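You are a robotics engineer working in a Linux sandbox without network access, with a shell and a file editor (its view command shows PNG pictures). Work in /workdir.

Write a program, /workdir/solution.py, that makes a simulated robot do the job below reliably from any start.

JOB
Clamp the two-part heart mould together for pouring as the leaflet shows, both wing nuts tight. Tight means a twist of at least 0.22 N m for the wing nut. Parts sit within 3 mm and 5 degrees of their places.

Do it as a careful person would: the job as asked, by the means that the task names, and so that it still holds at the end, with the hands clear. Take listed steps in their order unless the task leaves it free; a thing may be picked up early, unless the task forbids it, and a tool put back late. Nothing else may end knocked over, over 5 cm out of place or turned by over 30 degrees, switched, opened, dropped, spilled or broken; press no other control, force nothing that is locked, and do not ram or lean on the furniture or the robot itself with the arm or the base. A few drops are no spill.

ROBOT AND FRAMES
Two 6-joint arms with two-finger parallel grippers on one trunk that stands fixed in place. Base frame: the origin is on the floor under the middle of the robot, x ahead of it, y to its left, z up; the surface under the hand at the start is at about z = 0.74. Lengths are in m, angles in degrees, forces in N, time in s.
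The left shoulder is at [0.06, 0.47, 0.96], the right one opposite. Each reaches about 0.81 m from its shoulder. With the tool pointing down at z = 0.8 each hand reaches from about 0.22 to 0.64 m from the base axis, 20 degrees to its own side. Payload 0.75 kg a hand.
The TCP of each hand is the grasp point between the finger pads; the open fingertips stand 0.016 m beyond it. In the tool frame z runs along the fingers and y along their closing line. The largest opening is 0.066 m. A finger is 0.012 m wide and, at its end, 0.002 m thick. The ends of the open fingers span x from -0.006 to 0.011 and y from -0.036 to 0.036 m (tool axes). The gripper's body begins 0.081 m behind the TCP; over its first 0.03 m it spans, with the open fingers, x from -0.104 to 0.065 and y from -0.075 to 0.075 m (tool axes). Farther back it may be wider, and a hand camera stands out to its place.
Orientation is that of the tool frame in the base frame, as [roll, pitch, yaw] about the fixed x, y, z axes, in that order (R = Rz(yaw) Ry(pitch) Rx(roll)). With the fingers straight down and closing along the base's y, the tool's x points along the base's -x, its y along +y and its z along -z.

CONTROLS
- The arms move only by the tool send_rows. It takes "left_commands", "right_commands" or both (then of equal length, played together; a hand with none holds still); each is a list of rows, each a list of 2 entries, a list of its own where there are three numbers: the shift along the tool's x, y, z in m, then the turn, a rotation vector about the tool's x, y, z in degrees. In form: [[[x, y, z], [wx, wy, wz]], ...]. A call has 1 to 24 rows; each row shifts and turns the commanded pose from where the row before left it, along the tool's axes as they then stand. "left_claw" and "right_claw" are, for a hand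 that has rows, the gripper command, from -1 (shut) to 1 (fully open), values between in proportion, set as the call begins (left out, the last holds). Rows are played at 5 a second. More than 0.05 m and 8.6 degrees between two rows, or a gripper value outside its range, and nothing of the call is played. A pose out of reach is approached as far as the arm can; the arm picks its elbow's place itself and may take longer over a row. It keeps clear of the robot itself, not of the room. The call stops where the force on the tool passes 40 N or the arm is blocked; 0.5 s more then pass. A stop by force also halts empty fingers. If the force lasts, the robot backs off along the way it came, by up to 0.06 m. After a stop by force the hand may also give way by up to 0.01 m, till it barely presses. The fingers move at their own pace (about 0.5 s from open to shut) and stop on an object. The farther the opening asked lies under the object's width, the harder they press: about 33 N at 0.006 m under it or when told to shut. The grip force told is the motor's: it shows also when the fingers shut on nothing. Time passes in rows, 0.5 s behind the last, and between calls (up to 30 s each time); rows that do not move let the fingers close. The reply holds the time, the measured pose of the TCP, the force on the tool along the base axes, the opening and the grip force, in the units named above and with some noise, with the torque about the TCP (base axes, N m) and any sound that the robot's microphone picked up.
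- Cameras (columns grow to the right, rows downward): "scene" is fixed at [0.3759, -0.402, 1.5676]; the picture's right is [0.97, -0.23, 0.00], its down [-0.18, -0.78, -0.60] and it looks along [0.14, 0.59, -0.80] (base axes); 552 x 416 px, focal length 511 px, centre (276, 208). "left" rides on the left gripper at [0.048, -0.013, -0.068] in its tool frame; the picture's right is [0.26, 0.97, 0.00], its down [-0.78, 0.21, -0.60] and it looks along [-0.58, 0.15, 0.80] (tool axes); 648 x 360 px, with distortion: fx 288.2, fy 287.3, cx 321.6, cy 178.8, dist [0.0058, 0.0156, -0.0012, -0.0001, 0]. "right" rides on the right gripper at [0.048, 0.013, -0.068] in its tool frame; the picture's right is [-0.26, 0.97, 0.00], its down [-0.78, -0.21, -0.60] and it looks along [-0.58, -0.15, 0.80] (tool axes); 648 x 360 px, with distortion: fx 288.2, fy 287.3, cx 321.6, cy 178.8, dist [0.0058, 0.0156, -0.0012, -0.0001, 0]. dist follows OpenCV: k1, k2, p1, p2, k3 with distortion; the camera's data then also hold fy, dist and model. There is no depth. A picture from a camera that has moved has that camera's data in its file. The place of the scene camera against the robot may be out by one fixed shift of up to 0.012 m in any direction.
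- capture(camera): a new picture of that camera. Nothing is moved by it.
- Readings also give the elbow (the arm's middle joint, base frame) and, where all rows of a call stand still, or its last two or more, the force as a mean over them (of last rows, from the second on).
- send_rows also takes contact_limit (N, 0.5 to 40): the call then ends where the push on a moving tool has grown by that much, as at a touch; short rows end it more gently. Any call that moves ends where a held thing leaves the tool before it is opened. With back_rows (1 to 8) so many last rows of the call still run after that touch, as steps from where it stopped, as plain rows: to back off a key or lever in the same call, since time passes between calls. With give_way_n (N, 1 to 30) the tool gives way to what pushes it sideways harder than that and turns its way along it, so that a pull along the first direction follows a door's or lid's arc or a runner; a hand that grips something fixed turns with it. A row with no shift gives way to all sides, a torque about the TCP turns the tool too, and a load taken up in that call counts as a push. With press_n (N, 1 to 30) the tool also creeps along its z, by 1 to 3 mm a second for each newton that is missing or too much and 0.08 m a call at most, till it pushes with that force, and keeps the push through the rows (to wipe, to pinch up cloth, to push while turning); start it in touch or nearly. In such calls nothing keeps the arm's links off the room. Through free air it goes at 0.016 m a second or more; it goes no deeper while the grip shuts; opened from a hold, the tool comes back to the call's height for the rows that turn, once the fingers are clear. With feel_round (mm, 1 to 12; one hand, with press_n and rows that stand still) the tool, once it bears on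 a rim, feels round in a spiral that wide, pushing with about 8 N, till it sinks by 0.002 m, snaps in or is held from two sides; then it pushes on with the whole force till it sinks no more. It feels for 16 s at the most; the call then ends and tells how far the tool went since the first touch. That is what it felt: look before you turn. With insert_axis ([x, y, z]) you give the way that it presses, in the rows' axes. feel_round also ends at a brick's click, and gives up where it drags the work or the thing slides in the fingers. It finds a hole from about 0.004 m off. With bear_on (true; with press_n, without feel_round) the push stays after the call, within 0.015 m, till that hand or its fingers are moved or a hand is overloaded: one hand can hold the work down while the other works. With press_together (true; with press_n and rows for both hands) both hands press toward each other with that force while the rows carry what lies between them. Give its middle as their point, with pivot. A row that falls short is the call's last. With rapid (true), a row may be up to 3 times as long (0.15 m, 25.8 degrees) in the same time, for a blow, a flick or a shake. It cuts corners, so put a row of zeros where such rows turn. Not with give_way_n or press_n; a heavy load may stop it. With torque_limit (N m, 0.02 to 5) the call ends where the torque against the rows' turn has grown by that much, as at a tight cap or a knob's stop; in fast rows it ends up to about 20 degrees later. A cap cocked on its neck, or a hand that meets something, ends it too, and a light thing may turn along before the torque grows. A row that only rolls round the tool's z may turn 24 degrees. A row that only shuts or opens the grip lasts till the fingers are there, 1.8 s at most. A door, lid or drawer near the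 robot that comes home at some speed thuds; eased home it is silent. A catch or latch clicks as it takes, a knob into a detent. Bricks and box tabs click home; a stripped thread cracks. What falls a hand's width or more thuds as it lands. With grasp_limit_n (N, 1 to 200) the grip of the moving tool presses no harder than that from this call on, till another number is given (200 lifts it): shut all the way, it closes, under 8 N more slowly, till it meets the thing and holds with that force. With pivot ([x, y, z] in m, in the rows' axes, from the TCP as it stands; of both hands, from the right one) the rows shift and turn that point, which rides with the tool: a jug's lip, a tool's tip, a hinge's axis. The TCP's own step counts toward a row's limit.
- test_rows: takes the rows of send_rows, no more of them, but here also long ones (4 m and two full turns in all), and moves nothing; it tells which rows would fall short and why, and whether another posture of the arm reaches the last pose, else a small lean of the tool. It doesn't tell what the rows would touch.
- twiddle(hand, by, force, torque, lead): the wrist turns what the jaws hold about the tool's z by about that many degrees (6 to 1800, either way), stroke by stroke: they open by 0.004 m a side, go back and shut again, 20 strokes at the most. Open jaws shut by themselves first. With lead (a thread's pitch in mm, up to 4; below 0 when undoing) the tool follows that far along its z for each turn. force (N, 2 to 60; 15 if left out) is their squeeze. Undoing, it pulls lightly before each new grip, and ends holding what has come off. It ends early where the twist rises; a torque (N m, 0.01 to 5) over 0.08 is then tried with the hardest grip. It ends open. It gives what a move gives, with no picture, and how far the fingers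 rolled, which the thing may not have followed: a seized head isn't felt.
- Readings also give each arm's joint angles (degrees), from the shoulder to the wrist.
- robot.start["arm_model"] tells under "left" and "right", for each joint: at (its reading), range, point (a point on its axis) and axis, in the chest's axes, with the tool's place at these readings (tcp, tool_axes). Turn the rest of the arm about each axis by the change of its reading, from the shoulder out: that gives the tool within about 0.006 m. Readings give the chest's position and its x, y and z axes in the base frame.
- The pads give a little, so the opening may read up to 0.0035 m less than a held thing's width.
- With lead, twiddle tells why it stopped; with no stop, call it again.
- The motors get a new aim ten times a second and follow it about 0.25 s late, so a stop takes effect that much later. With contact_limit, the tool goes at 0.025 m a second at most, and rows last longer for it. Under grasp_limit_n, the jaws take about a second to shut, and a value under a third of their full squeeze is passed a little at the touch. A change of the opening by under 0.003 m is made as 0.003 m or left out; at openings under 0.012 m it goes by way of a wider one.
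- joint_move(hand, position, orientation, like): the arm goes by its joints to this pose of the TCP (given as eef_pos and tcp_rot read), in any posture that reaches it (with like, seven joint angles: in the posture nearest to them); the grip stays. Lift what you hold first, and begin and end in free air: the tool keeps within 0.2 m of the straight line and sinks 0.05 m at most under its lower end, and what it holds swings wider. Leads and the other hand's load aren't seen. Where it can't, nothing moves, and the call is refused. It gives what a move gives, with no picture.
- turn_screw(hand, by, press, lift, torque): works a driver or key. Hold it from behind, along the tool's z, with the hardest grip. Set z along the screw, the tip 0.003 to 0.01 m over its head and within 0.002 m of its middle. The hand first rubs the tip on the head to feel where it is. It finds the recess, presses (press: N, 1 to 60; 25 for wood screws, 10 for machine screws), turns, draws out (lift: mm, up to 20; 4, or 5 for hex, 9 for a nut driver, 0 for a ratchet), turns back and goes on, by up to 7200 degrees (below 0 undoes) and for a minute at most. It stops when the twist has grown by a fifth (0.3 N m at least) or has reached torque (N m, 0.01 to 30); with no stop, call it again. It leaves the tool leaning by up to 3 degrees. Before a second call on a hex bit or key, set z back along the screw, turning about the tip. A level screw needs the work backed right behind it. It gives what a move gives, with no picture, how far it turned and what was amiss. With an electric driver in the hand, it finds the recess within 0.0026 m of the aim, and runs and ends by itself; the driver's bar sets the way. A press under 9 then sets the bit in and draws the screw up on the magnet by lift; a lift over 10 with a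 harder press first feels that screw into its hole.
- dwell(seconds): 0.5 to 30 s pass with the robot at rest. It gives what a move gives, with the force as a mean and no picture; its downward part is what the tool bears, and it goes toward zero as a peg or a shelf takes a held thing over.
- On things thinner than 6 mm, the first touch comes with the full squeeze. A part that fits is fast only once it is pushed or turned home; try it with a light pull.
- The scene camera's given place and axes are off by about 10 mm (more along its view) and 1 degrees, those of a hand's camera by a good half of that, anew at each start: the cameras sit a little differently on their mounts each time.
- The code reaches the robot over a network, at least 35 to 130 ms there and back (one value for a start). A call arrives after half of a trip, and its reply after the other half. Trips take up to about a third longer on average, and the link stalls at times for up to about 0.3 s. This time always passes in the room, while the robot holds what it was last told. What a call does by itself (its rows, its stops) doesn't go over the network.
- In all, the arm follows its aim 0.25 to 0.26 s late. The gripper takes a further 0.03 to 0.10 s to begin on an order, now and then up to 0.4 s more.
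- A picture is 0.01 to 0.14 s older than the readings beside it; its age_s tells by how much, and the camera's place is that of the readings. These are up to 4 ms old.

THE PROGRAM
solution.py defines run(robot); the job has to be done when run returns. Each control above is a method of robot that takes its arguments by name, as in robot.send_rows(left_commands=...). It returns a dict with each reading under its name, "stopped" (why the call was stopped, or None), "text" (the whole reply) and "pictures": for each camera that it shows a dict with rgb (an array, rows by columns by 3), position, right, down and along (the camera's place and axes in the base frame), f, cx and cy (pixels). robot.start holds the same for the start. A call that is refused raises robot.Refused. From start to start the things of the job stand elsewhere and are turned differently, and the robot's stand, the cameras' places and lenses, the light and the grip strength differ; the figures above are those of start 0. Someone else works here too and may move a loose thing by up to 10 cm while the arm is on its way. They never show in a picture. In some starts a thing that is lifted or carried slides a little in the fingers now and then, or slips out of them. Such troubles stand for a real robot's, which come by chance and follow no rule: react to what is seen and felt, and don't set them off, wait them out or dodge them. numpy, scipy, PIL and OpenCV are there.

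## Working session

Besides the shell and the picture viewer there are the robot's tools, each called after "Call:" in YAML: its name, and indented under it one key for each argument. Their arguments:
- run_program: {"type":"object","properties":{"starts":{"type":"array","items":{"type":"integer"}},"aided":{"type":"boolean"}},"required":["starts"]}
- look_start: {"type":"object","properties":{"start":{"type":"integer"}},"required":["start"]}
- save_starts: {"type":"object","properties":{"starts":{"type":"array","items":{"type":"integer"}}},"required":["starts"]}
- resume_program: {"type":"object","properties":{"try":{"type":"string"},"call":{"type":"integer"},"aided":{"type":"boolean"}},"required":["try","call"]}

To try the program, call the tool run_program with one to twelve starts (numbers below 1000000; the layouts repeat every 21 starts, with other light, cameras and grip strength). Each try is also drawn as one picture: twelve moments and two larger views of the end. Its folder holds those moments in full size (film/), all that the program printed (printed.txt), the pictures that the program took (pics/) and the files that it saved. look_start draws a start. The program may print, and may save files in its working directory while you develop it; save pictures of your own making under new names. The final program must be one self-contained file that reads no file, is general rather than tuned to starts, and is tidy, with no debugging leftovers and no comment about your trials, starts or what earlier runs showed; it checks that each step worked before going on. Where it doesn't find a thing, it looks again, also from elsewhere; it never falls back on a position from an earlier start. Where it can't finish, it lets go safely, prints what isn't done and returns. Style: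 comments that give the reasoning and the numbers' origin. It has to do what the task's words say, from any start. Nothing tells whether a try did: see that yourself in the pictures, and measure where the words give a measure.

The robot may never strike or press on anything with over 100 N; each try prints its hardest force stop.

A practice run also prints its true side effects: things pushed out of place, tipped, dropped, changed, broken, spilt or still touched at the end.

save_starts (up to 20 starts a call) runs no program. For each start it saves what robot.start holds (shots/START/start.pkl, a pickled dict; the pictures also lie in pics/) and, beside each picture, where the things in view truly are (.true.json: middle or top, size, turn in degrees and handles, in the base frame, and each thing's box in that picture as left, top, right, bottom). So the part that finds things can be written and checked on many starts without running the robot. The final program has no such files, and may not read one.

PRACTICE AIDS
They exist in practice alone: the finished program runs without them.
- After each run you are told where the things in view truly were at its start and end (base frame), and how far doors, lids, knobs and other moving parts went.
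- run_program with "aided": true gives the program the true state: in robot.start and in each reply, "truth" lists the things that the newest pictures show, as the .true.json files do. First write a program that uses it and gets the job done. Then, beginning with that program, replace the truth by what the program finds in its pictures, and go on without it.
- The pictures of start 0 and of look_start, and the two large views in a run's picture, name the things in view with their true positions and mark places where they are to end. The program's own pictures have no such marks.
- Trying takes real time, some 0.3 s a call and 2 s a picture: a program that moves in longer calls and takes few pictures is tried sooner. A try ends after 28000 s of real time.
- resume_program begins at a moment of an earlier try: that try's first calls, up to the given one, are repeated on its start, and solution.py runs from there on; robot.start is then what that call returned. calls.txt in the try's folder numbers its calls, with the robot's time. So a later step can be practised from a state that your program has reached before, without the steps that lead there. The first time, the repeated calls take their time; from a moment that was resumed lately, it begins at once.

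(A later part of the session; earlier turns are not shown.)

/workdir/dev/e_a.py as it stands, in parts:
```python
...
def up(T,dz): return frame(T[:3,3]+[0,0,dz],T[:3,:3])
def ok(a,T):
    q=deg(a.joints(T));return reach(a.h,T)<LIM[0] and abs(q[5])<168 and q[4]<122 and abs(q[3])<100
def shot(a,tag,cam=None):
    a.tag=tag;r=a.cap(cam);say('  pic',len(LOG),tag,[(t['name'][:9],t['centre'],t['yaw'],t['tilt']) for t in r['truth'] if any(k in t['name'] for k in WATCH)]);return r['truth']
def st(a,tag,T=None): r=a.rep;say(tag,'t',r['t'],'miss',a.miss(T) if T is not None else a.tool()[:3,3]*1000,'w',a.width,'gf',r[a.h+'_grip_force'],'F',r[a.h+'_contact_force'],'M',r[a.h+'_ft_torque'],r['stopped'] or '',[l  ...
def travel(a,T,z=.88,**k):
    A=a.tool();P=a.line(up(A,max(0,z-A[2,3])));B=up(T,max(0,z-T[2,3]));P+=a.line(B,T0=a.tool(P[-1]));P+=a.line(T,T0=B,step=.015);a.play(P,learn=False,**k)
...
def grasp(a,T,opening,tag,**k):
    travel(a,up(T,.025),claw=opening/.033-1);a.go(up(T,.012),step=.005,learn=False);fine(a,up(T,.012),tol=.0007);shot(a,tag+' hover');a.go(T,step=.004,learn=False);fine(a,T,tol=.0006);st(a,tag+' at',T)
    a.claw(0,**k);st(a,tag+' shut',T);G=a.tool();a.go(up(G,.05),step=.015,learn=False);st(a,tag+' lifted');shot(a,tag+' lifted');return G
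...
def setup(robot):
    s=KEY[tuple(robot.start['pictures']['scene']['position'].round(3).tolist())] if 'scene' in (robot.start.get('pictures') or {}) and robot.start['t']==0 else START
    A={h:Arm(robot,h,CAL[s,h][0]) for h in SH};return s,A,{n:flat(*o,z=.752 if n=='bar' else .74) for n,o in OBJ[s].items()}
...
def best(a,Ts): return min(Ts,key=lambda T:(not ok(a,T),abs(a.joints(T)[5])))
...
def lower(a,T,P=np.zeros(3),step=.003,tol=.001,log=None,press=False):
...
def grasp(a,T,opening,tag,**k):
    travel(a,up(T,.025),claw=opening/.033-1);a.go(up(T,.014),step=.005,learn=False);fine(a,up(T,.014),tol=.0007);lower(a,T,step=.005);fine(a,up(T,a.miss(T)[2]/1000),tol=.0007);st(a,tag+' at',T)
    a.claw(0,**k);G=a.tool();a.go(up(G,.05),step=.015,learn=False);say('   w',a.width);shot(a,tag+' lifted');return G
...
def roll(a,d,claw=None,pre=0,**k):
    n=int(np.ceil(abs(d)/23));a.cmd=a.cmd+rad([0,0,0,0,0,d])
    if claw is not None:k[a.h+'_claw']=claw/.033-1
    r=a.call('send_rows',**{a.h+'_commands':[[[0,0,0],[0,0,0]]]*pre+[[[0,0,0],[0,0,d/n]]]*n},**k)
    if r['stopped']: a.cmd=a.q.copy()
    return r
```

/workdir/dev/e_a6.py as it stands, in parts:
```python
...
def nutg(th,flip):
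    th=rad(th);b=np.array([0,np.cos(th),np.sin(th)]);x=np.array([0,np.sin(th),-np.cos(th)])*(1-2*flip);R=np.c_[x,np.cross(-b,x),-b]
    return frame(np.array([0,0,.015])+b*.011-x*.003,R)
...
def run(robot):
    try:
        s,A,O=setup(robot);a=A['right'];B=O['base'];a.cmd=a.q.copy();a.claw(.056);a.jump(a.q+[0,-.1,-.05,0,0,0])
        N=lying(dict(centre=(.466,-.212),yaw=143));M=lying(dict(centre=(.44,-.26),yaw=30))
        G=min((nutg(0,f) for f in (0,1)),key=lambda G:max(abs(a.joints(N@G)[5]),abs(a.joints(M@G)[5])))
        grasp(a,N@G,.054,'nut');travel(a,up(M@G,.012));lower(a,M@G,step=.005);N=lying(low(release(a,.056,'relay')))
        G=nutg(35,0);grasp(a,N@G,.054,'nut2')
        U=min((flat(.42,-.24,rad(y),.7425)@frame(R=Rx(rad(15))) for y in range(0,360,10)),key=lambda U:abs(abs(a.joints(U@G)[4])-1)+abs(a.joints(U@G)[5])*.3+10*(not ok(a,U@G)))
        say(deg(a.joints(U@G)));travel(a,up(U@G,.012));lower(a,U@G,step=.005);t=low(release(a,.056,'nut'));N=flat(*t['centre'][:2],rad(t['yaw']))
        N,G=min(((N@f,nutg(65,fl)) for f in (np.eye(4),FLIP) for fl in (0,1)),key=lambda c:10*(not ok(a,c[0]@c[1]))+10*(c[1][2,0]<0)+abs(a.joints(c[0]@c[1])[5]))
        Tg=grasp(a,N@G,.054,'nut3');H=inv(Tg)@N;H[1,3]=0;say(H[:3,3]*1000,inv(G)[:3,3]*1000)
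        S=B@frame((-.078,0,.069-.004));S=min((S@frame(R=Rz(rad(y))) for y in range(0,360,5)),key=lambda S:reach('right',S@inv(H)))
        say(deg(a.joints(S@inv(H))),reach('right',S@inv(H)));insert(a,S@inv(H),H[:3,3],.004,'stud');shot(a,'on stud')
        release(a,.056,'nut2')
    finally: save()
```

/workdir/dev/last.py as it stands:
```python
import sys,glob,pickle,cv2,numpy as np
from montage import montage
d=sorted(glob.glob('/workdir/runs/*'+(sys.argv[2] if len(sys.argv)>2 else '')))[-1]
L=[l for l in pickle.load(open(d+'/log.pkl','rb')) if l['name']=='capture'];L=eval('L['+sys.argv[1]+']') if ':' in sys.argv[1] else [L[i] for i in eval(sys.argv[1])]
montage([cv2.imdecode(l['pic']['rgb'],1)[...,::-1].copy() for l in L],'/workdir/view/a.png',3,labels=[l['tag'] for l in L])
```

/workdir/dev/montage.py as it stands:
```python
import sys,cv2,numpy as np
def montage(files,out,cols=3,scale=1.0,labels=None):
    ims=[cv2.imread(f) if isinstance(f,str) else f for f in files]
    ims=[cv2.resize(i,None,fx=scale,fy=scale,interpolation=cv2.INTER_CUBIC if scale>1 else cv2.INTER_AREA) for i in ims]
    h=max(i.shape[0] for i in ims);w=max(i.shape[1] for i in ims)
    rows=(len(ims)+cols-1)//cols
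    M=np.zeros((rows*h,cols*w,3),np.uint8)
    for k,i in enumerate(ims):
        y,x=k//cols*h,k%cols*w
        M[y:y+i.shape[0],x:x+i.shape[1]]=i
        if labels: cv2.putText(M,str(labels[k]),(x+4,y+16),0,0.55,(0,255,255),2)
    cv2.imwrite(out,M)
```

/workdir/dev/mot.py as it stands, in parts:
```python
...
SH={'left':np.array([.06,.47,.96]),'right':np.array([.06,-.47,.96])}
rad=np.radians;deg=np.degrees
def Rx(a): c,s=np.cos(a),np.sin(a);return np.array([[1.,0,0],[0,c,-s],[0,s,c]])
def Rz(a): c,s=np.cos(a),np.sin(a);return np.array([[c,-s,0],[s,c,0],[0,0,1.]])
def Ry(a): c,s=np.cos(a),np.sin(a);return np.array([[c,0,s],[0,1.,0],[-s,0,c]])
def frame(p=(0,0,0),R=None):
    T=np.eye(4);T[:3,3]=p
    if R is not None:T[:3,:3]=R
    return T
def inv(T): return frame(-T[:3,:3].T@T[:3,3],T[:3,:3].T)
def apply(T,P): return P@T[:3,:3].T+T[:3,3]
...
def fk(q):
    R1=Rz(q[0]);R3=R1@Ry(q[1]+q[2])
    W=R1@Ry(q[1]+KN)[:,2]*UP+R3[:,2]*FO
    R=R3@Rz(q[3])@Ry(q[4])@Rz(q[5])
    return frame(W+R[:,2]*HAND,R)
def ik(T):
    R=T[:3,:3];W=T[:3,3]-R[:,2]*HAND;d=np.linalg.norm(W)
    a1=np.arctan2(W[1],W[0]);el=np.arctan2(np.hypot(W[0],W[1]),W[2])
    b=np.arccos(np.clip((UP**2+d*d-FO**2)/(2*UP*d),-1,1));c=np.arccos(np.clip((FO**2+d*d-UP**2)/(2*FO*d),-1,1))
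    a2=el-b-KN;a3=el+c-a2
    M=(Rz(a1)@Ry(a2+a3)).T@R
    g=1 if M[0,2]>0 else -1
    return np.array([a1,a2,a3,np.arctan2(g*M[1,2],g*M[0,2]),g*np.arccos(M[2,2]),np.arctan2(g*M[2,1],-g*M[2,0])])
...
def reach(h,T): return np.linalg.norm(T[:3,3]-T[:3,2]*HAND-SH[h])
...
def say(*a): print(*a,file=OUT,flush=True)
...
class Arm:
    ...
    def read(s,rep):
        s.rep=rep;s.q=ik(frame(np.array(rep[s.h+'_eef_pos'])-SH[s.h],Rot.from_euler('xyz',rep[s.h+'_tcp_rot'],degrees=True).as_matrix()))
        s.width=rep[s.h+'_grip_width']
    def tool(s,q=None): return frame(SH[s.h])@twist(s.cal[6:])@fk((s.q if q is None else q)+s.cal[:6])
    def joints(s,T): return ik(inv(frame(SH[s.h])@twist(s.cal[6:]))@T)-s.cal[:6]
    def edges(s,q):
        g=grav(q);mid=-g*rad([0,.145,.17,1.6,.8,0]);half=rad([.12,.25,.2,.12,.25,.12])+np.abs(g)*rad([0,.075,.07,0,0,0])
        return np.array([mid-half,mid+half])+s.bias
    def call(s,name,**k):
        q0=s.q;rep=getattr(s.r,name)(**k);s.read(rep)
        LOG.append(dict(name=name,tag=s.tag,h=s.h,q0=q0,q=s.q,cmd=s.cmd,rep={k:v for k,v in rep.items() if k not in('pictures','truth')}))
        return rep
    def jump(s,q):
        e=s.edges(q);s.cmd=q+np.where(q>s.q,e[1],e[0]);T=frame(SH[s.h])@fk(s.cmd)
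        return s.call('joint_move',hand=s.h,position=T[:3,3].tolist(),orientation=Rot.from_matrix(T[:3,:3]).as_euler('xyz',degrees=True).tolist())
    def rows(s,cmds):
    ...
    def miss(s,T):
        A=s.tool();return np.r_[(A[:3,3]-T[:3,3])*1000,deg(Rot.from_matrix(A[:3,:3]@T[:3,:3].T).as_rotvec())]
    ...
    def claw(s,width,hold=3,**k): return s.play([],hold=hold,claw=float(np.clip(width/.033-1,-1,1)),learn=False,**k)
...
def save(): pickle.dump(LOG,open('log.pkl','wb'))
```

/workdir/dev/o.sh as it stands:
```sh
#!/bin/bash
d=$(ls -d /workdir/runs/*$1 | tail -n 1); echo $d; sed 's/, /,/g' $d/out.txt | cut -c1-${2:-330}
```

View /workdir/runs/022_start6/film.png

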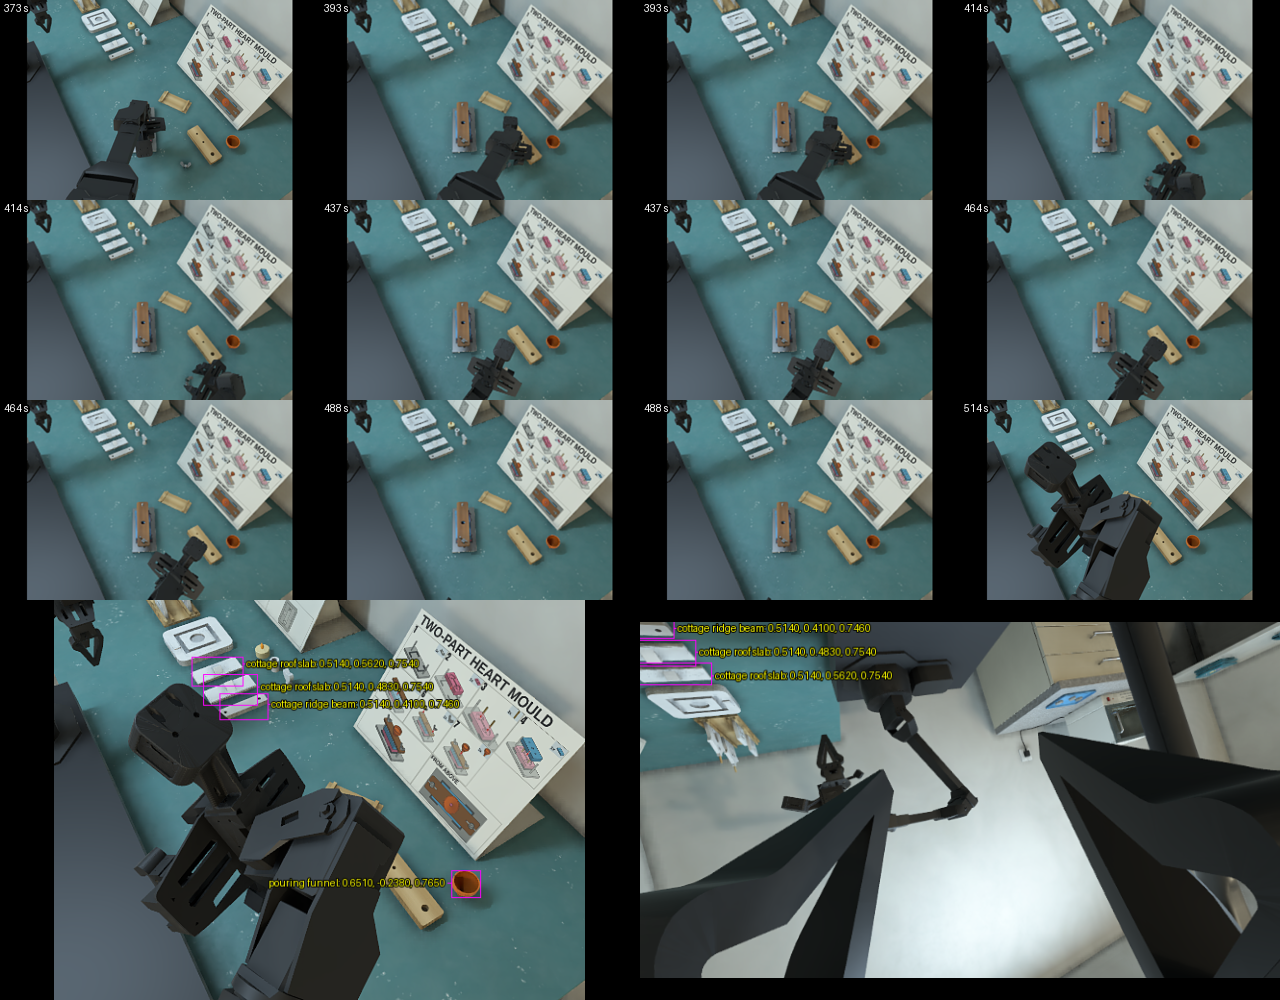

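```bash
cd /workdir/dev
python3 - <<'EOF'
s=open('/workdir/dev/mot.py').read()
s=s.replace("g=1 if M[0,2]>0 else -1","g=1")
s=s.replace("        return rep\n    def jump","        assert 'out of reach' not in rep['text'],rep['text']\n        return rep\n    def jump")
open('/workdir/dev/mot.py','w').write(s)
s=open('/workdir/dev/e_a.py').read()
s=s.replace("and q[4]<122","and 22<q[4]<122")
open('/workdir/dev/e_a.py','w').write(s)
s=open('/workdir/dev/e_a6.py').read()
a=s.index("        G=min((nutg(0,f)");b=s.index("        U=min(")
s=s[:a]+"        G=min((nutg(30,f) for f in (0,1)),key=lambda G:abs(a.joints(N@G)[5]));say(deg(a.joints(N@G)),reach('right',N@G));grasp(a,N@G,.054,'nut2')\n"+s[b:]
s=s.replace("Rx(rad(15))","Rx(rad(18))").replace("abs(abs(a.joints(U@G)[4])-1)+","abs(a.joints(U@G)[4]-1)+")
s=s.replace("nutg(65,fl)","nutg(68,fl)").replace("key=lambda S:reach('right',S@inv(H))","key=lambda S:reach('right',S@inv(H))+(abs(a.joints(S@inv(H))[5])>2.95)")
open('/workdir/dev/e_a6.py','w').write(s)
EOF
cat mot.py cal.py e_a.py e_a6.py > ../solution.py
```

```text
(no output)
```

Call:
resume_program:
  try: "019_start6"
  call: 289
  aided: true

```text
start 6: the program ran to its end; ended at 462 s after 73 calls; force stops 0; side effects: none; picture: runs/024_start6/film.png
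truly, at the start (base frame, m): clamp base middle [0.408, -0.009, 0.774], turned -117.0 degrees; pink mould half middle [0.388, 0.301, 0.75], turned 177.0 degrees; core pin middle [0.572, -0.135, 0.765], turned -91.0 degrees; core pin middle [0.572, -0.175, 0.765], turned -91.0 degrees; blue mould half middle [0.528, 0.208, 0.749], turned 13.0 degrees; clamp bar middle [0.585, 0.039, 0.756], turned -60.0 degrees; pouring funnel middle [0.651, -0.238, 0.765], turned -10.0 degrees; wing nut middle [0.466, -0.212, 0.748], turned 143.0 degrees; wing nut middle [0.441, -0.268, 0.748], turned 30.0 degrees; parts block middle [0.572, -0.18, 0.75], turned -91.0 degrees; clamp bar rest middle [0.585, 0.039, 0.746], turned -60.0 degrees
truly, at the end (base frame, m): clamp base middle [0.408, -0.009, 0.774], turned -117.0 degrees; pink mould half middle [0.408, -0.008, 0.762], turned -117.0 degrees; blue mould half middle [0.407, -0.008, 0.781], turned -116.0 degrees; clamp bar middle [0.408, -0.008, 0.794], turned -117.0 degrees; pouring funnel middle [0.651, -0.238, 0.765], turned -10.0 degrees; wing nut middle [0.444, 0.061, 0.816], turned -28.0 degrees; wing nut middle [0.372, -0.078, 0.81], turned 114.0 degrees; clamp bar rest middle [0.584, 0.039, 0.746], turned -60.0 degrees; parts block middle [0.569, -0.182, 0.75], turned -90.0 degrees; heart mould leaflet middle [0.812, 0.012, 0.873], turned -89.0 degrees; cottage ridge beam middle [0.514, 0.41, 0.746], turned -90.0 degrees; cottage roof slab middle [0.514, 0.483, 0.754], turned 90.0 degrees; cottage roof slab middle [0.514, 0.562, 0.754], turned -90.0 degrees
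```

```bash
cd /workdir/dev; ./o.sh '' 300; python3 last.py '-6:'; tail -1 ../runs/024_start6/calls.txt
```

```text
/workdir/runs/024_start6
[ 37.06  67.34  40.33  -9.73 100.15 -15.4 ] 0.5884873693663359
   lower [(-0.4,-1.4,9.8),(0.0,-1.3,4.2),(0.8,-0.5,-1.1)]
nut2 at t 397.3 miss [ 0.54  0.33 -1.04  0.07  0.17 -0.26] w 0.0557 gf 0.0 F [-13.1,-11.6,3.7] M [0.0,-0.23,0.07]  []
   w 0.0374
  pic 21 nut2 lifted [('clamp bas',[0.408,-0.009,0.774],-117.0,0),('wing nut',[0.467,-0.212,0.799],143.0,91)]
[  15.13   39.18  103.92   51.98   55.2  -133.55]
   lower [(-0.9,-0.3,8.8),(0.1,-0.1,4.7),(0.3,0.5,1.5),(0.5,0.7,1.5),(0.7,0.8,1.4),(1.1,1.0,1.2)]
  pic 32 nut released [('clamp bas',[0.408,-0.009,0.774],-117.0,0),('wing nut',[0.422,-0.239,0.75],-160.0,0),('wing nut',[0.372,-0.078,0.81],114.0,0)]
   lower [(1.6,-0.9,7.4),(1.7,-0.1,3.3),(1.5,-0.6,-1.4)]
nut3 at t 434.7 miss [ 0.14 -0.24 -3.14 -0.12 -0.15  0.5 ] w 0.0554 gf 0.0 F [-2.5,-2.9,2.1] M [0.11,-0.15,0.13]  []
   w 0.0374
  pic 53 nut3 lifted [('clamp bas',[0.408,-0.009,0.774],-117.0,0),('wing nut',[0.424,-0.238,0.802],-160.0,2)]
[-2.14  0.   21.64] [-2.62  0.   24.91]
[ 53.62  55.53  47.95   3.19  53.6  168.63] 0.576152641673107
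   lower [(0.2,-0.7,10.7),(2.4,2.3,8.8),(-0.5,-1.3,3.1),(0.9,0.2,0.2)]
  pic 65 stud hover [('clamp bas',[0.408,-0.009,0.774],-117.0,0),('wing nut',[0.444,0.061,0.823],-28.0,2)]
   lower [(-0.2,-0.7,-0.1),(-0.3,-0.8,-0.2),(0.1,-0.2,-0.6),(-0.2,-0.1,-0.5)]
stud down t 457.6 miss [-0.21 -0.13 -0.55  0.   -0.14  0.12] w 0.0374 gf 33.5 F [0.7,1.0,11.7] M [-0.19,0.15,0.08]  []
  pic 70 on stud [('clamp bas',[0.408,-0.009,0.774],-117.0,0),('wing nut',[0.444,0.061,0.816],-28.0,0)]
  pic 73 nut2 released [('clamp bas',[0.408,-0.009,0.774],-117.0,0),('wing nut',[0.444,0.061,0.816],-28.0,0),('wing nut',[0.372,-0.078,0.81],114.0,0)]
362 462.0 s capture
```

```bash
cd /workdir/dev; cat > e_a7.py <<'EOF'
WATCH=['nut','base','clamp bar'];START=6
def station(a,S,lean,wing):
    az=np.arctan2(*(S-SH[a.h])[1::-1]);best=None
    for y in range(0,360,2):
        R=Rz(az)@Ry(-rad(lean))@Rz(rad(y))@np.diag([-1.,1,-1]);T=frame(S-R[:,2]*.010,R);q=a.joints(T)
        c=abs(R[:2,1]@[np.cos(rad(wing)),np.sin(rad(wing))])+10*(not -2.9<q[5]<-2.9+np.pi)
        if best is None or c<best[0]: best=c,T
    return best[1]
def mid(a,q):
    c=q+a.edges(q).mean(0)+rad([0,.12,.1,0,0,0]);rows=a.rows([c,c]);a.cmd=c;a.call('send_rows',**{a.h+'_commands':[r for r,_ in rows]})
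def run(robot):
    try:
        s,A,O=setup(robot);a=A['right'];B=O['base'];a.cmd=a.q.copy();a.jump(a.q+[0,-.03,0,0,0,0])
        T=station(a,apply(B,np.array([-.078,0,.076])),17,-28);say(deg(a.joints(T)),reach('right',T));travel(a,up(T,.02),claw=.052/.033-1);lower(a,T,step=.005);mid(a,a.joints(T));st(a,'at',T)
        back=min(223,170-deg(a.q[5]))
        if back<223: roll(a,back,claw=.024,pre=3);roll(a,-223,claw=.052,pre=3)
        for i in range(16):
            q6=a.q[5];r=roll(a,223,claw=.024,pre=3,torque_limit=.15);st(a,f'{i} turned {deg(a.q[5]-q6):.1f}',T)
            if i%2 or r['stopped']: shot(a,'t')
            if r['stopped'] and 'left the tool' not in r['stopped']: break
            if r['stopped']: a.cmd=a.q.copy();q=a.joints(T);q[5]=a.q[5];mid(a,q)
            roll(a,-223,claw=.052,pre=3)
        for i in range(2): a.call('dwell',seconds=1);st(a,f'dwell {deg(a.q[5]):.1f}',T)
    finally: save()
EOF
cat mot.py cal.py e_a.py e_a7.py > ../solution.py
```

```text
(no output)
```

Call:
resume_program:
  try: "024_start6"
  call: 362
  aided: true

```text
start 6: the program ran to its end; ended at 597 s after 53 calls; force stops 0; side effects: hm nut0 is still touched; picture: runs/025_start6/film.png
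truly, at the start (base frame, m): clamp base middle [0.408, -0.009, 0.774], turned -117.0 degrees; pink mould half middle [0.388, 0.301, 0.75], turned 177.0 degrees; core pin middle [0.572, -0.135, 0.765], turned -91.0 degrees; core pin middle [0.572, -0.175, 0.765], turned -91.0 degrees; blue mould half middle [0.528, 0.208, 0.749], turned 13.0 degrees; clamp bar middle [0.585, 0.039, 0.756], turned -60.0 degrees; pouring funnel middle [0.651, -0.238, 0.765], turned -10.0 degrees; wing nut middle [0.466, -0.212, 0.748], turned 143.0 degrees; wing nut middle [0.441, -0.268, 0.748], turned 30.0 degrees; parts block middle [0.572, -0.18, 0.75], turned -91.0 degrees; clamp bar rest middle [0.585, 0.039, 0.746], turned -60.0 degrees
truly, at the end (base frame, m): clamp base middle [0.406, -0.008, 0.774], turned -115.0 degrees; pink mould half middle [0.406, -0.007, 0.762], turned -115.0 degrees; blue mould half middle [0.404, -0.007, 0.781], turned -114.0 degrees; clamp bar middle [0.405, -0.007, 0.794], turned -115.0 degrees; pouring funnel middle [0.651, -0.238, 0.765], turned -10.0 degrees; wing nut middle [0.439, 0.063, 0.814], turned -96.0 degrees; wing nut middle [0.372, -0.078, 0.81], turned 116.0 degrees; clamp bar rest middle [0.584, 0.039, 0.746], turned -60.0 degrees; parts block middle [0.569, -0.182, 0.75], turned -90.0 degrees; cottage ridge beam middle [0.514, 0.41, 0.746], turned -90.0 degrees; heart mould leaflet middle [0.812, 0.012, 0.873], turned -89.0 degrees; cottage roof slab middle [0.514, 0.483, 0.754], turned 90.0 degrees; cottage roof slab middle [0.514, 0.562, 0.754], turned -90.0 degrees; cottage roof heart middle [0.649, 0.422, 0.764], turned -90.0 degrees
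```

```bash
cd /workdir/dev; ./o.sh '' 400 | sed "s/('clamp bar rest'[^)]*)//; s/'clamp ba\(.\)'/\1/g; s/'wing nut'/n/g"; python3 last.py '-6:'; tail -1 ../runs/025_start6/calls.txt
```

```text
/workdir/runs/025_start6
[ 54.93  62.51  33.03  -1.64  66.4  -97.1 ] 0.5959806587079183
   lower [(-2.4,1.7,10.3),(-1.8,0.2,1.7),(1.9,2.6,8.8),(1.1,1.6,2.3),(1.0,1.4,2.1),(-0.4,-0.6,-4.3)]
at t 478.3 miss [-0.69 -0.92 -2.83 -0.19  0.12 -0.07] w 0.0516 gf 0.0 F [-6.0,-7.2,-1.4] M [0.16,-0.18,0.0]  []
0 turned 222.4 t 482.0 miss [ -4.3    1.39   0.28 -23.53 -32.13 132.13] w 0.0241 gf 1.2 F [-12.8,-17.0,-0.5] M [0.07,-0.14,0.03]  []
1 turned 222.0 t 489.7 miss [  3.18  -3.3    0.86 -23.82 -32.14 131.57] w 0.0244 gf 1.3 F [-5.5,-8.4,2.4] M [-0.17,0.05,0.09]  []
  pic 14 t [(s,[0.408,-0.009,0.774],-117.0,0),(r,[0.408,-0.008,0.794],-117.0,0),(n,[0.444,0.061,0.815],-30.0,0),(r,[0.584,0.039,0.746],-60.0,0)]
2 turned 222.1 t 497.3 miss [  3.48  -2.28   2.56 -23.71 -32.21 131.24] w 0.0255 gf 1.3 F [-0.7,-2.4,2.7] M [-0.23,0.14,0.03]  []
3 turned 222.8 t 504.9 miss [  2.48  -3.1   -0.34 -23.74 -31.96 131.1 ] w 0.0238 gf 0.1 F [-9.1,-13.9,-0.2] M [0.13,-0.16,0.02] stopped in row 13 (right hand): the held thing left the tool; the commanded pose is now the measured one ['stopped in row 13 (right hand): the held thing left the tool; the commanded pose is now the measured one']
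  pic 19 t [(s,[0.408,-0.009,0.774],-117.0,0),(r,[0.408,-0.008,0.794],-117.0,0),(n,[0.444,0.061,0.813],-29.0,0),(r,[0.584,0.039,0.746],-60.0,0)]
4 turned 222.4 t 512.8 miss [ 10.96  -2.21  11.82 -24.65 -34.21 130.22] w 0.0241 gf 0.1 F [0.6,-1.8,-2.1] M [0.15,-0.13,0.02]  []
5 turned 222.0 t 519.6 miss [  1.8    5.6   17.34 -24.08 -34.91 131.06] w 0.0241 gf 0.1 F [-8.4,-12.6,-0.6] M [0.12,-0.14,-0.02]  []
  pic 25 t [(s,[0.408,-0.009,0.774],-117.0,0),(r,[0.408,-0.008,0.794],-117.0,0),(n,[0.444,0.061,0.813],-104.0,0),(r,[0.584,0.039,0.746],-60.0,0)]
6 turned 222.1 t 526.4 miss [  4.3    3.99  15.83 -24.27 -35.07 130.96] w 0.0241 gf 0.1 F [7.2,10.3,0.1] M [-0.22,0.06,0.03]  []
7 turned 222.4 t 533.4 miss [  3.92   4.59  17.72 -24.24 -35.24 130.67] w 0.0241 gf 0.2 F [6.3,8.0,1.0] M [-0.15,0.12,-0.02]  []
  pic 30 t [(s,[0.408,-0.009,0.774],-117.0,0),(r,[0.408,-0.008,0.794],-117.0,0),(n,[0.444,0.061,0.813],-22.0,0),(r,[0.584,0.039,0.746],-60.0,0)]
8 turned 222.2 t 540.5 miss [  4.41   3.68  15.81 -24.42 -35.07 130.73] w 0.0241 gf 0.0 F [0.5,1.0,0.5] M [-0.08,-0.06,0.02]  []
9 turned 222.6 t 547.6 miss [  4.39   2.79  15.04 -24.27 -34.67 130.7 ] w 0.0241 gf 0.0 F [-6.6,-10.1,-0.8] M [0.08,-0.16,0.01]  []
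  pic 35 t [(s,[0.408,-0.009,0.774],-117.0,0),(r,[0.408,-0.008,0.794],-117.0,0),(n,[0.444,0.061,0.813],-12.0,0),(r,[0.584,0.039,0.746],-60.0,0)]
10 turned 222.8 t 555.2 miss [  3.48   2.19  13.16 -24.07 -34.35 130.84] w 0.0241 gf 0.0 F [-2.9,-3.8,-1.4] M [-0.14,0.0,-0.02]  []
11 turned 222.2 t 562.0 miss [  3.4    2.28  12.34 -24.24 -34.54 130.85] w 0.0241 gf 0.1 F [-6.6,-8.9,-2.0] M [0.17,-0.13,0.0]  []
  pic 40 t [(s,[0.408,-0.008,0.774],-117.0,0),(r,[0.407,-0.008,0.794],-117.0,0),(n,[0.443,0.061,0.814],16.0,0),(r,[0.584,0.039,0.746],-60.0,0)]
12 turned 222.1 t 569.0 miss [  5.29   1.08  13.53 -24.38 -34.55 130.62] w 0.0241 gf 0.1 F [-7.3,-9.6,-1.6] M [0.13,-0.2,0.02]  []
13 turned 222.2 t 576.0 miss [  4.11   2.58  12.54 -24.16 -34.79 130.74] w 0.0244 gf 0.0 F [9.1,12.0,0.4] M [-0.16,0.08,0.03]  []
  pic 45 t [(s,[0.406,-0.008,0.774],-115.0,0),(r,[0.405,-0.007,0.794],-115.0,0),(n,[0.439,0.063,0.814],142.0,0),(r,[0.584,0.039,0.746],-60.0,0)]
14 turned 222.2 t 582.9 miss [  3.11   3.99  18.13 -24.28 -35.06 130.96] w 0.0244 gf 0.1 F [-10.4,-14.5,-0.7] M [0.13,-0.13,0.04]  []
15 turned 222.7 t 590.2 miss [  1.52   4.27  11.84 -24.21 -34.77 130.96] w 0.0244 gf 0.0 F [5.7,8.4,-0.6] M [-0.03,-0.01,0.03]  []
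  pic 50 t [(s,[0.406,-0.008,0.774],-115.0,0),(r,[0.405,-0.007,0.794],-115.0,0),(n,[0.439,0.063,0.814],161.0,0),(r,[0.584,0.039,0.746],-60.0,0)]
dwell -96.6 t 595.2 miss [-6.74 11.18 16.86  2.   -0.84  0.47] w 0.0525 gf 0.6 F [2.6,7.5,1.3] M [-0.13,0.26,-0.07]  []
dwell -96.6 t 596.8 miss [-6.84 11.17 16.66  2.   -0.85  0.47] w 0.0525 gf 0.2 F [2.3,7.5,1.7] M [-0.15,0.22,-0.05]  []
415 596.8 s dwell
```

```bash
cd /workdir/dev
cat > e_a8.py <<'EOF'
def jm(a,c):
    a.cmd=c.copy();F=frame(SH[a.h])@fk(c);d=deg(c)
    return a.call('joint_move',hand=a.h,position=F[:3,3].tolist(),orientation=Rot.from_matrix(F[:3,:3]).as_euler('xyz',degrees=True).tolist(),like=[d[0],d[1],0.,d[2],d[3],d[4],d[5]])
def run(robot):
    try:
        s,A,O=setup(robot);a=A['right'];B=O['base'];a.cmd=a.q.copy();a.jump(a.q+[0,-.03,0,0,0,0])
        T=station(a,apply(B,np.array([-.078,0,.076])),17,-28);travel(a,up(T,.04),claw=.052/.033-1)
        for dz in (.03,.02,.015,.012,.009,.006,.003,0):
            q=a.joints(up(T,dz));e=a.edges(q);jm(a,q+np.where(q>a.q,e[1],e[0]));say(dz,a.rep['t'],a.miss(up(T,dz))[:3],deg(a.cmd-a.q))
        q=a.joints(T);c=q+a.edges(q).mean(0)+rad([0,.12,.1,0,0,0]);jm(a,c)
        for i in range(9):
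            a.claw(.024,hold=1);say(i,'shut',a.rep['t'],a.miss(T)[:3],deg(a.cmd-a.q));r=jm(a,c+rad([0,0,0,0,0,223]));say(i,'fwd',a.rep['t'],a.miss(T)[:3],deg(a.cmd-a.q),r['stopped'])
            a.claw(.052,hold=1);jm(a,c);say(i,'back',a.rep['t'],a.miss(T)[:3],deg(a.cmd-a.q))
            if i%3==2: shot(a,'t')
    finally: save()
EOF
(cat mot.py cal.py e_a.py; sed '/^def run/,$d' e_a7.py; cat e_a8.py) > ../solution.py
```

```text
(no output)
```

Call:
resume_program:
  try: "024_start6"
  call: 362
  aided: true

```text
start 6: the program ran to its end; ended at 565 s after 51 calls; force stops 0; side effects: none; picture: runs/026_start6/film.png
truly, at the start (base frame, m): clamp base middle [0.408, -0.009, 0.774], turned -117.0 degrees; pink mould half middle [0.388, 0.301, 0.75], turned 177.0 degrees; core pin middle [0.572, -0.135, 0.765], turned -91.0 degrees; core pin middle [0.572, -0.175, 0.765], turned -91.0 degrees; blue mould half middle [0.528, 0.208, 0.749], turned 13.0 degrees; clamp bar middle [0.585, 0.039, 0.756], turned -60.0 degrees; pouring funnel middle [0.651, -0.238, 0.765], turned -10.0 degrees; wing nut middle [0.466, -0.212, 0.748], turned 143.0 degrees; wing nut middle [0.441, -0.268, 0.748], turned 30.0 degrees; parts block middle [0.572, -0.18, 0.75], turned -91.0 degrees; clamp bar rest middle [0.585, 0.039, 0.746], turned -60.0 degrees
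truly, at the end (base frame, m): clamp base middle [0.408, -0.009, 0.774], turned -117.0 degrees; pink mould half middle [0.408, -0.008, 0.762], turned -117.0 degrees; blue mould half middle [0.407, -0.008, 0.781], turned -116.0 degrees; clamp bar middle [0.408, -0.008, 0.794], turned -117.0 degrees; pouring funnel middle [0.651, -0.238, 0.765], turned -10.0 degrees; wing nut middle [0.444, 0.06, 0.81], turned 150.0 degrees; wing nut middle [0.372, -0.078, 0.81], turned 113.0 degrees; clamp bar rest middle [0.584, 0.039, 0.746], turned -60.0 degrees; parts block middle [0.569, -0.182, 0.75], turned -90.0 degrees; heart mould leaflet middle [0.812, 0.012, 0.873], turned -89.0 degrees; cottage ridge beam middle [0.514, 0.41, 0.746], turned -90.0 degrees; cottage roof slab middle [0.514, 0.483, 0.754], turned 90.0 degrees; cottage roof slab middle [0.514, 0.562, 0.754], turned -90.0 degrees; cottage roof heart middle [0.649, 0.422, 0.764], turned -90.0 degrees
```

```bash
cd /workdir/dev; ./o.sh '' 400 | sed "s/('clamp bar rest'[^)]*)//; s/'clamp ba\(.\)'/\1/g; s/'wing nut'/n/g"; tail -1 ../runs/026_start6/calls.txt
```

```text
/workdir/runs/026_start6
0.03 473.0 [ 0.03  0.29 -2.76] [-0.2  -2.68  0.12  0.27 -0.41 -0.24]
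0.02 473.8 [ 0.66  0.26 -0.96] [-0.14 -2.65  0.38  0.22 -0.6  -0.11]
0.015 474.6 [0.67 0.44 0.84] [-0.14 -2.5   0.41  0.22 -0.68  0.11]
0.012 475.4 [0.89 0.93 2.92] [-0.18 -2.33  0.44  0.31 -0.67 -0.17]
0.009 476.3 [ 0.2  -0.3  -4.56] [-0.15 -0.53 -0.77  0.26  0.31 -0.21]
0.006 477.1 [1.02 1.3  2.82] [-0.15 -2.2  -0.79  0.18  0.21 -0.16]
0.003 477.9 [ 0.32  0.49 -0.47] [-0.17 -0.39 -0.29  0.21 -0.1  -0.12]
0 478.7 [ 0.12  0.08 -2.05] [-0.14 -0.59 -0.16  0.13 -0.24  0.14]
0 shut 480.5 [ 0.02 -0.12 -1.75] [-0.02 -1.29 -0.71  0.01  0.08  0.02]
0 fwd 484.1 [-0.59 -0.31 -2.03] [-0.04 -1.31 -0.68 -0.03 -0.09  0.69] None
0 back 488.7 [-0.09 -0.51 -0.65] [-0.02 -1.2  -0.64  0.05 -0.17 -0.09]
1 shut 489.7 [ 0.02 -0.01  0.15] [-0.02 -1.23 -0.45  0.01 -0.23  0.03]
1 fwd 493.3 [ 0.82 -1.22 -2.85] [ 0.06 -1.28 -0.92  0.14  0.19  0.33] None
1 back 497.9 [ 1.02 -0.52 -1.75] [ 0.07 -1.29 -0.71  0.03  0.16 -0.41]
2 shut 498.9 [ 0.22 -0.62 -3.94] [ 0.06 -1.28 -1.15 -0.12  0.5   0.1 ]
2 fwd 502.5 [ 0.81 -1.22 -2.94] [ 0.1  -1.33 -0.83  0.01  0.13  0.3 ] None
2 back 507.1 [ 1.13 -0.22  0.14] [ 0.05 -1.16 -0.63  0.06  0.07 -0.21]
  pic 25 t [(s,[0.408,-0.009,0.774],-117.0,0),(r,[0.408,-0.008,0.794],-117.0,0),(n,[0.444,0.06,0.814],153.0,0),(n,[0.372,-0.078,0.81],114.0,0),(r,[0.584,0.039,0.746],-60.0,0)]
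3 shut 508.2 [ 0.8  -0.4   2.15] [ 0.04 -1.22 -0.1   0.05 -0.6  -0.11]
3 fwd 511.8 [ 2.5  -2.52 -2.05] [ 0.25 -1.2  -0.91  0.14  0.11  0.32] None
3 back 516.4 [ 0.31 -0.51  0.06] [ 0.04 -1.12 -0.7  -0.05 -0.09  0.2 ]
4 shut 517.4 [ 0.62 -0.11  0.25] [ 0.05 -1.2  -0.52 -0.06 -0.09  0.21]
4 fwd 521.0 [ 1.39 -2.21  0.15] [ 0.12 -1.21 -0.45  0.25 -0.55  0.32] None
4 back 525.6 [ 1.13 -0.43 -2.46] [ 0.07 -1.21 -1.03  0.06  0.52 -0.21]
5 shut 526.6 [ 0.63 -1.13 -4.25] [ 0.06 -1.2  -1.36  0.09  0.64 -0.25]
5 fwd 530.7 [ 2.99 -2.7   0.55] [ 0.3  -1.21 -0.39  0.1  -0.45  0.71] None
5 back 535.3 [ 0.02  0.18 -0.26] [-0.06 -1.19 -0.63  0.11 -0.01 -0.34]
  pic 38 t [(s,[0.408,-0.009,0.774],-117.0,0),(r,[0.408,-0.008,0.794],-117.0,0),(n,[0.444,0.06,0.812],-30.0,0),(n,[0.372,-0.078,0.81],114.0,0),(r,[0.584,0.039,0.746],-60.0,0)]
6 shut 536.4 [-0.28  0.59 -0.15] [-0.05 -1.24 -0.52 -0.06 -0.06  0.21]
6 fwd 540.5 [ 1.92 -1.42 -0.96] [ 0.17 -1.11 -0.92  0.06  0.21  0.23] None
6 back 545.6 [1.43 0.08 1.22] [ 0.03 -1.18 -0.41  0.15 -0.05 -0.55]
7 shut 546.5 [ 1.22 -0.31  2.23] [ 0.05 -1.03 -0.5   0.12 -0.18 -0.11]
7 fwd 550.7 [ 2.5  -1.3   2.24] [ 0.19 -1.27  0.01  0.12 -0.62  0.27] None
7 back 555.4 [ 0.72 -0.41  0.35] [ 0.08 -1.   -0.9  -0.09  0.15 -0.39]
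8 shut 556.4 [ 0.84 -0.94 -3.87] [ 0.04 -1.14 -1.43  0.15  0.76 -0.16]
8 fwd 560.0 [ 4.8  -3.21  0.92] [ 0.39 -1.13 -0.53  0.32 -0.15  0.52] None
8 back 564.6 [1.64 0.39 3.02] [ 0.08 -0.93 -0.59 -0.03  0.1  -0.04]
  pic 51 t [(s,[0.408,-0.009,0.774],-117.0,0),(r,[0.408,-0.008,0.794],-117.0,0),(n,[0.444,0.06,0.81],150.0,0),(n,[0.372,-0.078,0.81],113.0,0),(r,[0.584,0.039,0.746],-60.0,0)]
413 564.7 s capture
```

```bash
cd /workdir/dev
cat > e_a9.py <<'EOF'
def run(robot):
    try:
        s,A,O=setup(robot);a=A['right'];B=O['base']
        T=station(a,apply(B,np.array([-.078,0,.076])),17,-28)
        q=a.joints(T);c=q+a.edges(q).mean(0)+rad([0,.12,.1,0,0,0]);jm(a,c)
        for i in range(8):
            a.claw(.024,hold=1);jm(a,c+rad([0,0,0,0,0,43]));tr=[];big=0
            for k in range(9):
                r=jm(a,c+rad([0,0,0,0,0,63+20*k]));M=a.tool()[:3,2]@r['right_ft_torque'];tr.append((round(M,2),round(deg(a.cmd-a.q)[5],1),round(a.width*1000,1)))
                ex=[l for l in r['text'].split('\n') if not l.startswith(('t:','left_','right_','chest','left j','right j'))]
                if ex: say(ex)
                if abs(M)>.2: say('   ',k,a.miss(T)[:3]);shot(a,'hard')
                if abs(M)>.45: big=1;break
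            say(i,[tuple(map(float,t)) for t in tr]);shot(a,'t')
            if big: break
            a.claw(.052,hold=1);jm(a,c)
    finally: save()
EOF
(cat mot.py cal.py e_a.py; sed '/^def run/,$d' e_a7.py; sed '/^def run/,$d' e_a8.py; cat e_a9.py) > ../solution.py
```

```text
(no output)
```

Call:
resume_program:
  try: "026_start6"
  call: 413
  aided: true

```text
start 6: the program ran to its end; ended at 696 s after 113 calls; force stops 0; side effects: none; picture: runs/027_start6/film.png
truly, at the start (base frame, m): clamp base middle [0.408, -0.009, 0.774], turned -117.0 degrees; pink mould half middle [0.388, 0.301, 0.75], turned 177.0 degrees; core pin middle [0.572, -0.135, 0.765], turned -91.0 degrees; core pin middle [0.572, -0.175, 0.765], turned -91.0 degrees; blue mould half middle [0.528, 0.208, 0.749], turned 13.0 degrees; clamp bar middle [0.585, 0.039, 0.756], turned -60.0 degrees; pouring funnel middle [0.651, -0.238, 0.765], turned -10.0 degrees; wing nut middle [0.466, -0.212, 0.748], turned 143.0 degrees; wing nut middle [0.441, -0.268, 0.748], turned 30.0 degrees; parts block middle [0.572, -0.18, 0.75], turned -91.0 degrees; clamp bar rest middle [0.585, 0.039, 0.746], turned -60.0 degrees
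truly, at the end (base frame, m): clamp base middle [0.404, -0.009, 0.774], turned -115.0 degrees; pink mould half middle [0.405, -0.008, 0.762], turned -115.0 degrees; blue mould half middle [0.403, -0.008, 0.781], turned -114.0 degrees; clamp bar middle [0.404, -0.008, 0.794], turned -115.0 degrees; pouring funnel middle [0.651, -0.238, 0.765], turned -10.0 degrees; wing nut middle [0.437, 0.062, 0.81], turned -41.0 degrees; wing nut middle [0.371, -0.08, 0.81], turned 116.0 degrees; clamp bar rest middle [0.584, 0.039, 0.746], turned -60.0 degrees; parts block middle [0.569, -0.182, 0.75], turned -90.0 degrees; heart mould leaflet middle [0.812, 0.012, 0.873], turned -89.0 degrees; cottage ridge beam middle [0.514, 0.41, 0.746], turned -90.0 degrees; cottage roof slab middle [0.514, 0.483, 0.754], turned 90.0 degrees; cottage roof slab middle [0.514, 0.562, 0.754], turned -90.0 degrees; cottage roof heart middle [0.649, 0.422, 0.764], turned -90.0 degrees
```

```bash
cd /workdir/dev; ./o.sh '' 400 | sed "s/('clamp bar rest'[^)]*)//; s/'clamp ba\(.\)'/\1/g; s/'wing nut'/n/g; s/,(r,\[0.584[^)]*)//" | head -70; tail -1 ../runs/027_start6/calls.txt
```

```text
/workdir/runs/027_start6
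0 [(0.01,0.5,23.8),(-0.07,0.6,23.8),(-0.07,0.5,23.5),(-0.04,0.4,23.8),(-0.06,0.7,24.1),(-0.07,0.8,24.1),(-0.07,0.7,23.8),(-0.03,0.5,23.8),(-0.03,0.4,23.5)]
  pic 13 t [(s,[0.408,-0.009,0.774],-117.0,0),(r,[0.408,-0.008,0.794],-117.0,0),(n,[0.444,0.06,0.81],-7.0,0),(n,[0.372,-0.078,0.81],113.0,0)]
1 [(-0.1,0.4,23.5),(-0.02,0.4,23.5),(-0.04,0.5,23.5),(-0.06,0.4,23.5),(0.01,-0.0,23.5),(-0.03,0.6,23.5),(0.01,0.1,23.5),(-0.05,0.3,23.5),(-0.02,0.6,23.8)]
  pic 27 t [(s,[0.407,-0.009,0.774],-117.0,0),(r,[0.407,-0.008,0.794],-117.0,0),(n,[0.442,0.061,0.81],-37.0,0),(n,[0.372,-0.078,0.81],114.0,0)]
2 [(-0.04,0.6,24.1),(-0.07,0.3,23.8),(-0.02,0.4,24.1),(-0.06,0.5,24.4),(-0.01,0.4,24.4),(-0.08,0.5,24.4),(-0.1,0.6,24.1),(-0.05,0.3,24.1),(-0.06,0.5,23.8)]
  pic 41 t [(s,[0.407,-0.009,0.774],-117.0,0),(r,[0.407,-0.008,0.794],-117.0,0),(n,[0.442,0.061,0.809],-161.0,0),(n,[0.372,-0.078,0.81],114.0,0)]
3 [(-0.03,0.5,24.1),(-0.04,0.4,24.1),(-0.0,0.2,24.1),(0.03,0.2,24.4),(-0.02,0.1,24.4),(-0.1,0.7,24.4),(-0.13,0.8,24.4),(-0.17,1.2,24.4),(-0.1,1.1,24.1)]
  pic 55 t [(s,[0.404,-0.009,0.774],-115.0,0),(r,[0.404,-0.008,0.794],-115.0,0),(n,[0.438,0.062,0.81],-42.0,0),(n,[0.371,-0.08,0.81],116.0,0)]
4 [(0.0,0.2,24.1),(0.01,0.4,24.1),(-0.02,0.5,24.1),(-0.09,0.4,24.4),(-0.02,0.4,24.4),(-0.03,0.4,24.4),(-0.05,0.4,24.4),(-0.0,0.1,24.1),(-0.02,0.5,24.1)]
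  pic 69 t [(s,[0.404,-0.009,0.774],-115.0,0),(r,[0.404,-0.008,0.794],-115.0,0),(n,[0.437,0.062,0.81],-49.0,0),(n,[0.371,-0.08,0.81],116.0,0)]
5 [(-0.01,0.5,24.1),(0.0,0.1,24.1),(-0.03,0.6,24.1),(-0.04,0.5,24.4),(-0.05,0.4,24.4),(-0.02,0.1,24.4),(-0.04,-0.1,24.1),(-0.04,0.2,24.1),(-0.03,0.6,24.1)]
  pic 83 t [(s,[0.404,-0.009,0.774],-115.0,0),(r,[0.404,-0.008,0.794],-115.0,0),(n,[0.437,0.062,0.81],-47.0,0),(n,[0.371,-0.08,0.81],116.0,0)]
6 [(-0.07,0.2,24.1),(-0.08,0.1,24.1),(0.0,0.4,24.1),(0.01,0.2,24.4),(-0.05,0.3,24.1),(0.01,-0.1,24.1),(-0.05,0.4,24.4),(-0.08,1.0,24.6),(-0.01,0.4,24.4)]
  pic 97 t [(s,[0.404,-0.009,0.774],-115.0,0),(r,[0.404,-0.008,0.794],-115.0,0),(n,[0.437,0.062,0.81],-43.0,0),(n,[0.371,-0.08,0.81],116.0,0)]
7 [(-0.02,0.3,24.1),(-0.05,0.4,24.1),(-0.04,0.4,24.1),(0.06,0.1,24.4),(0.0,0.0,24.4),(-0.04,0.3,24.4),(-0.03,0.4,24.1),(-0.07,0.4,24.1),(0.03,0.3,24.1)]
  pic 111 t [(s,[0.404,-0.009,0.774],-115.0,0),(r,[0.404,-0.008,0.794],-115.0,0),(n,[0.437,0.062,0.81],-44.0,0),(n,[0.371,-0.08,0.81],116.0,0)]
526 695.9 s joint_move
```

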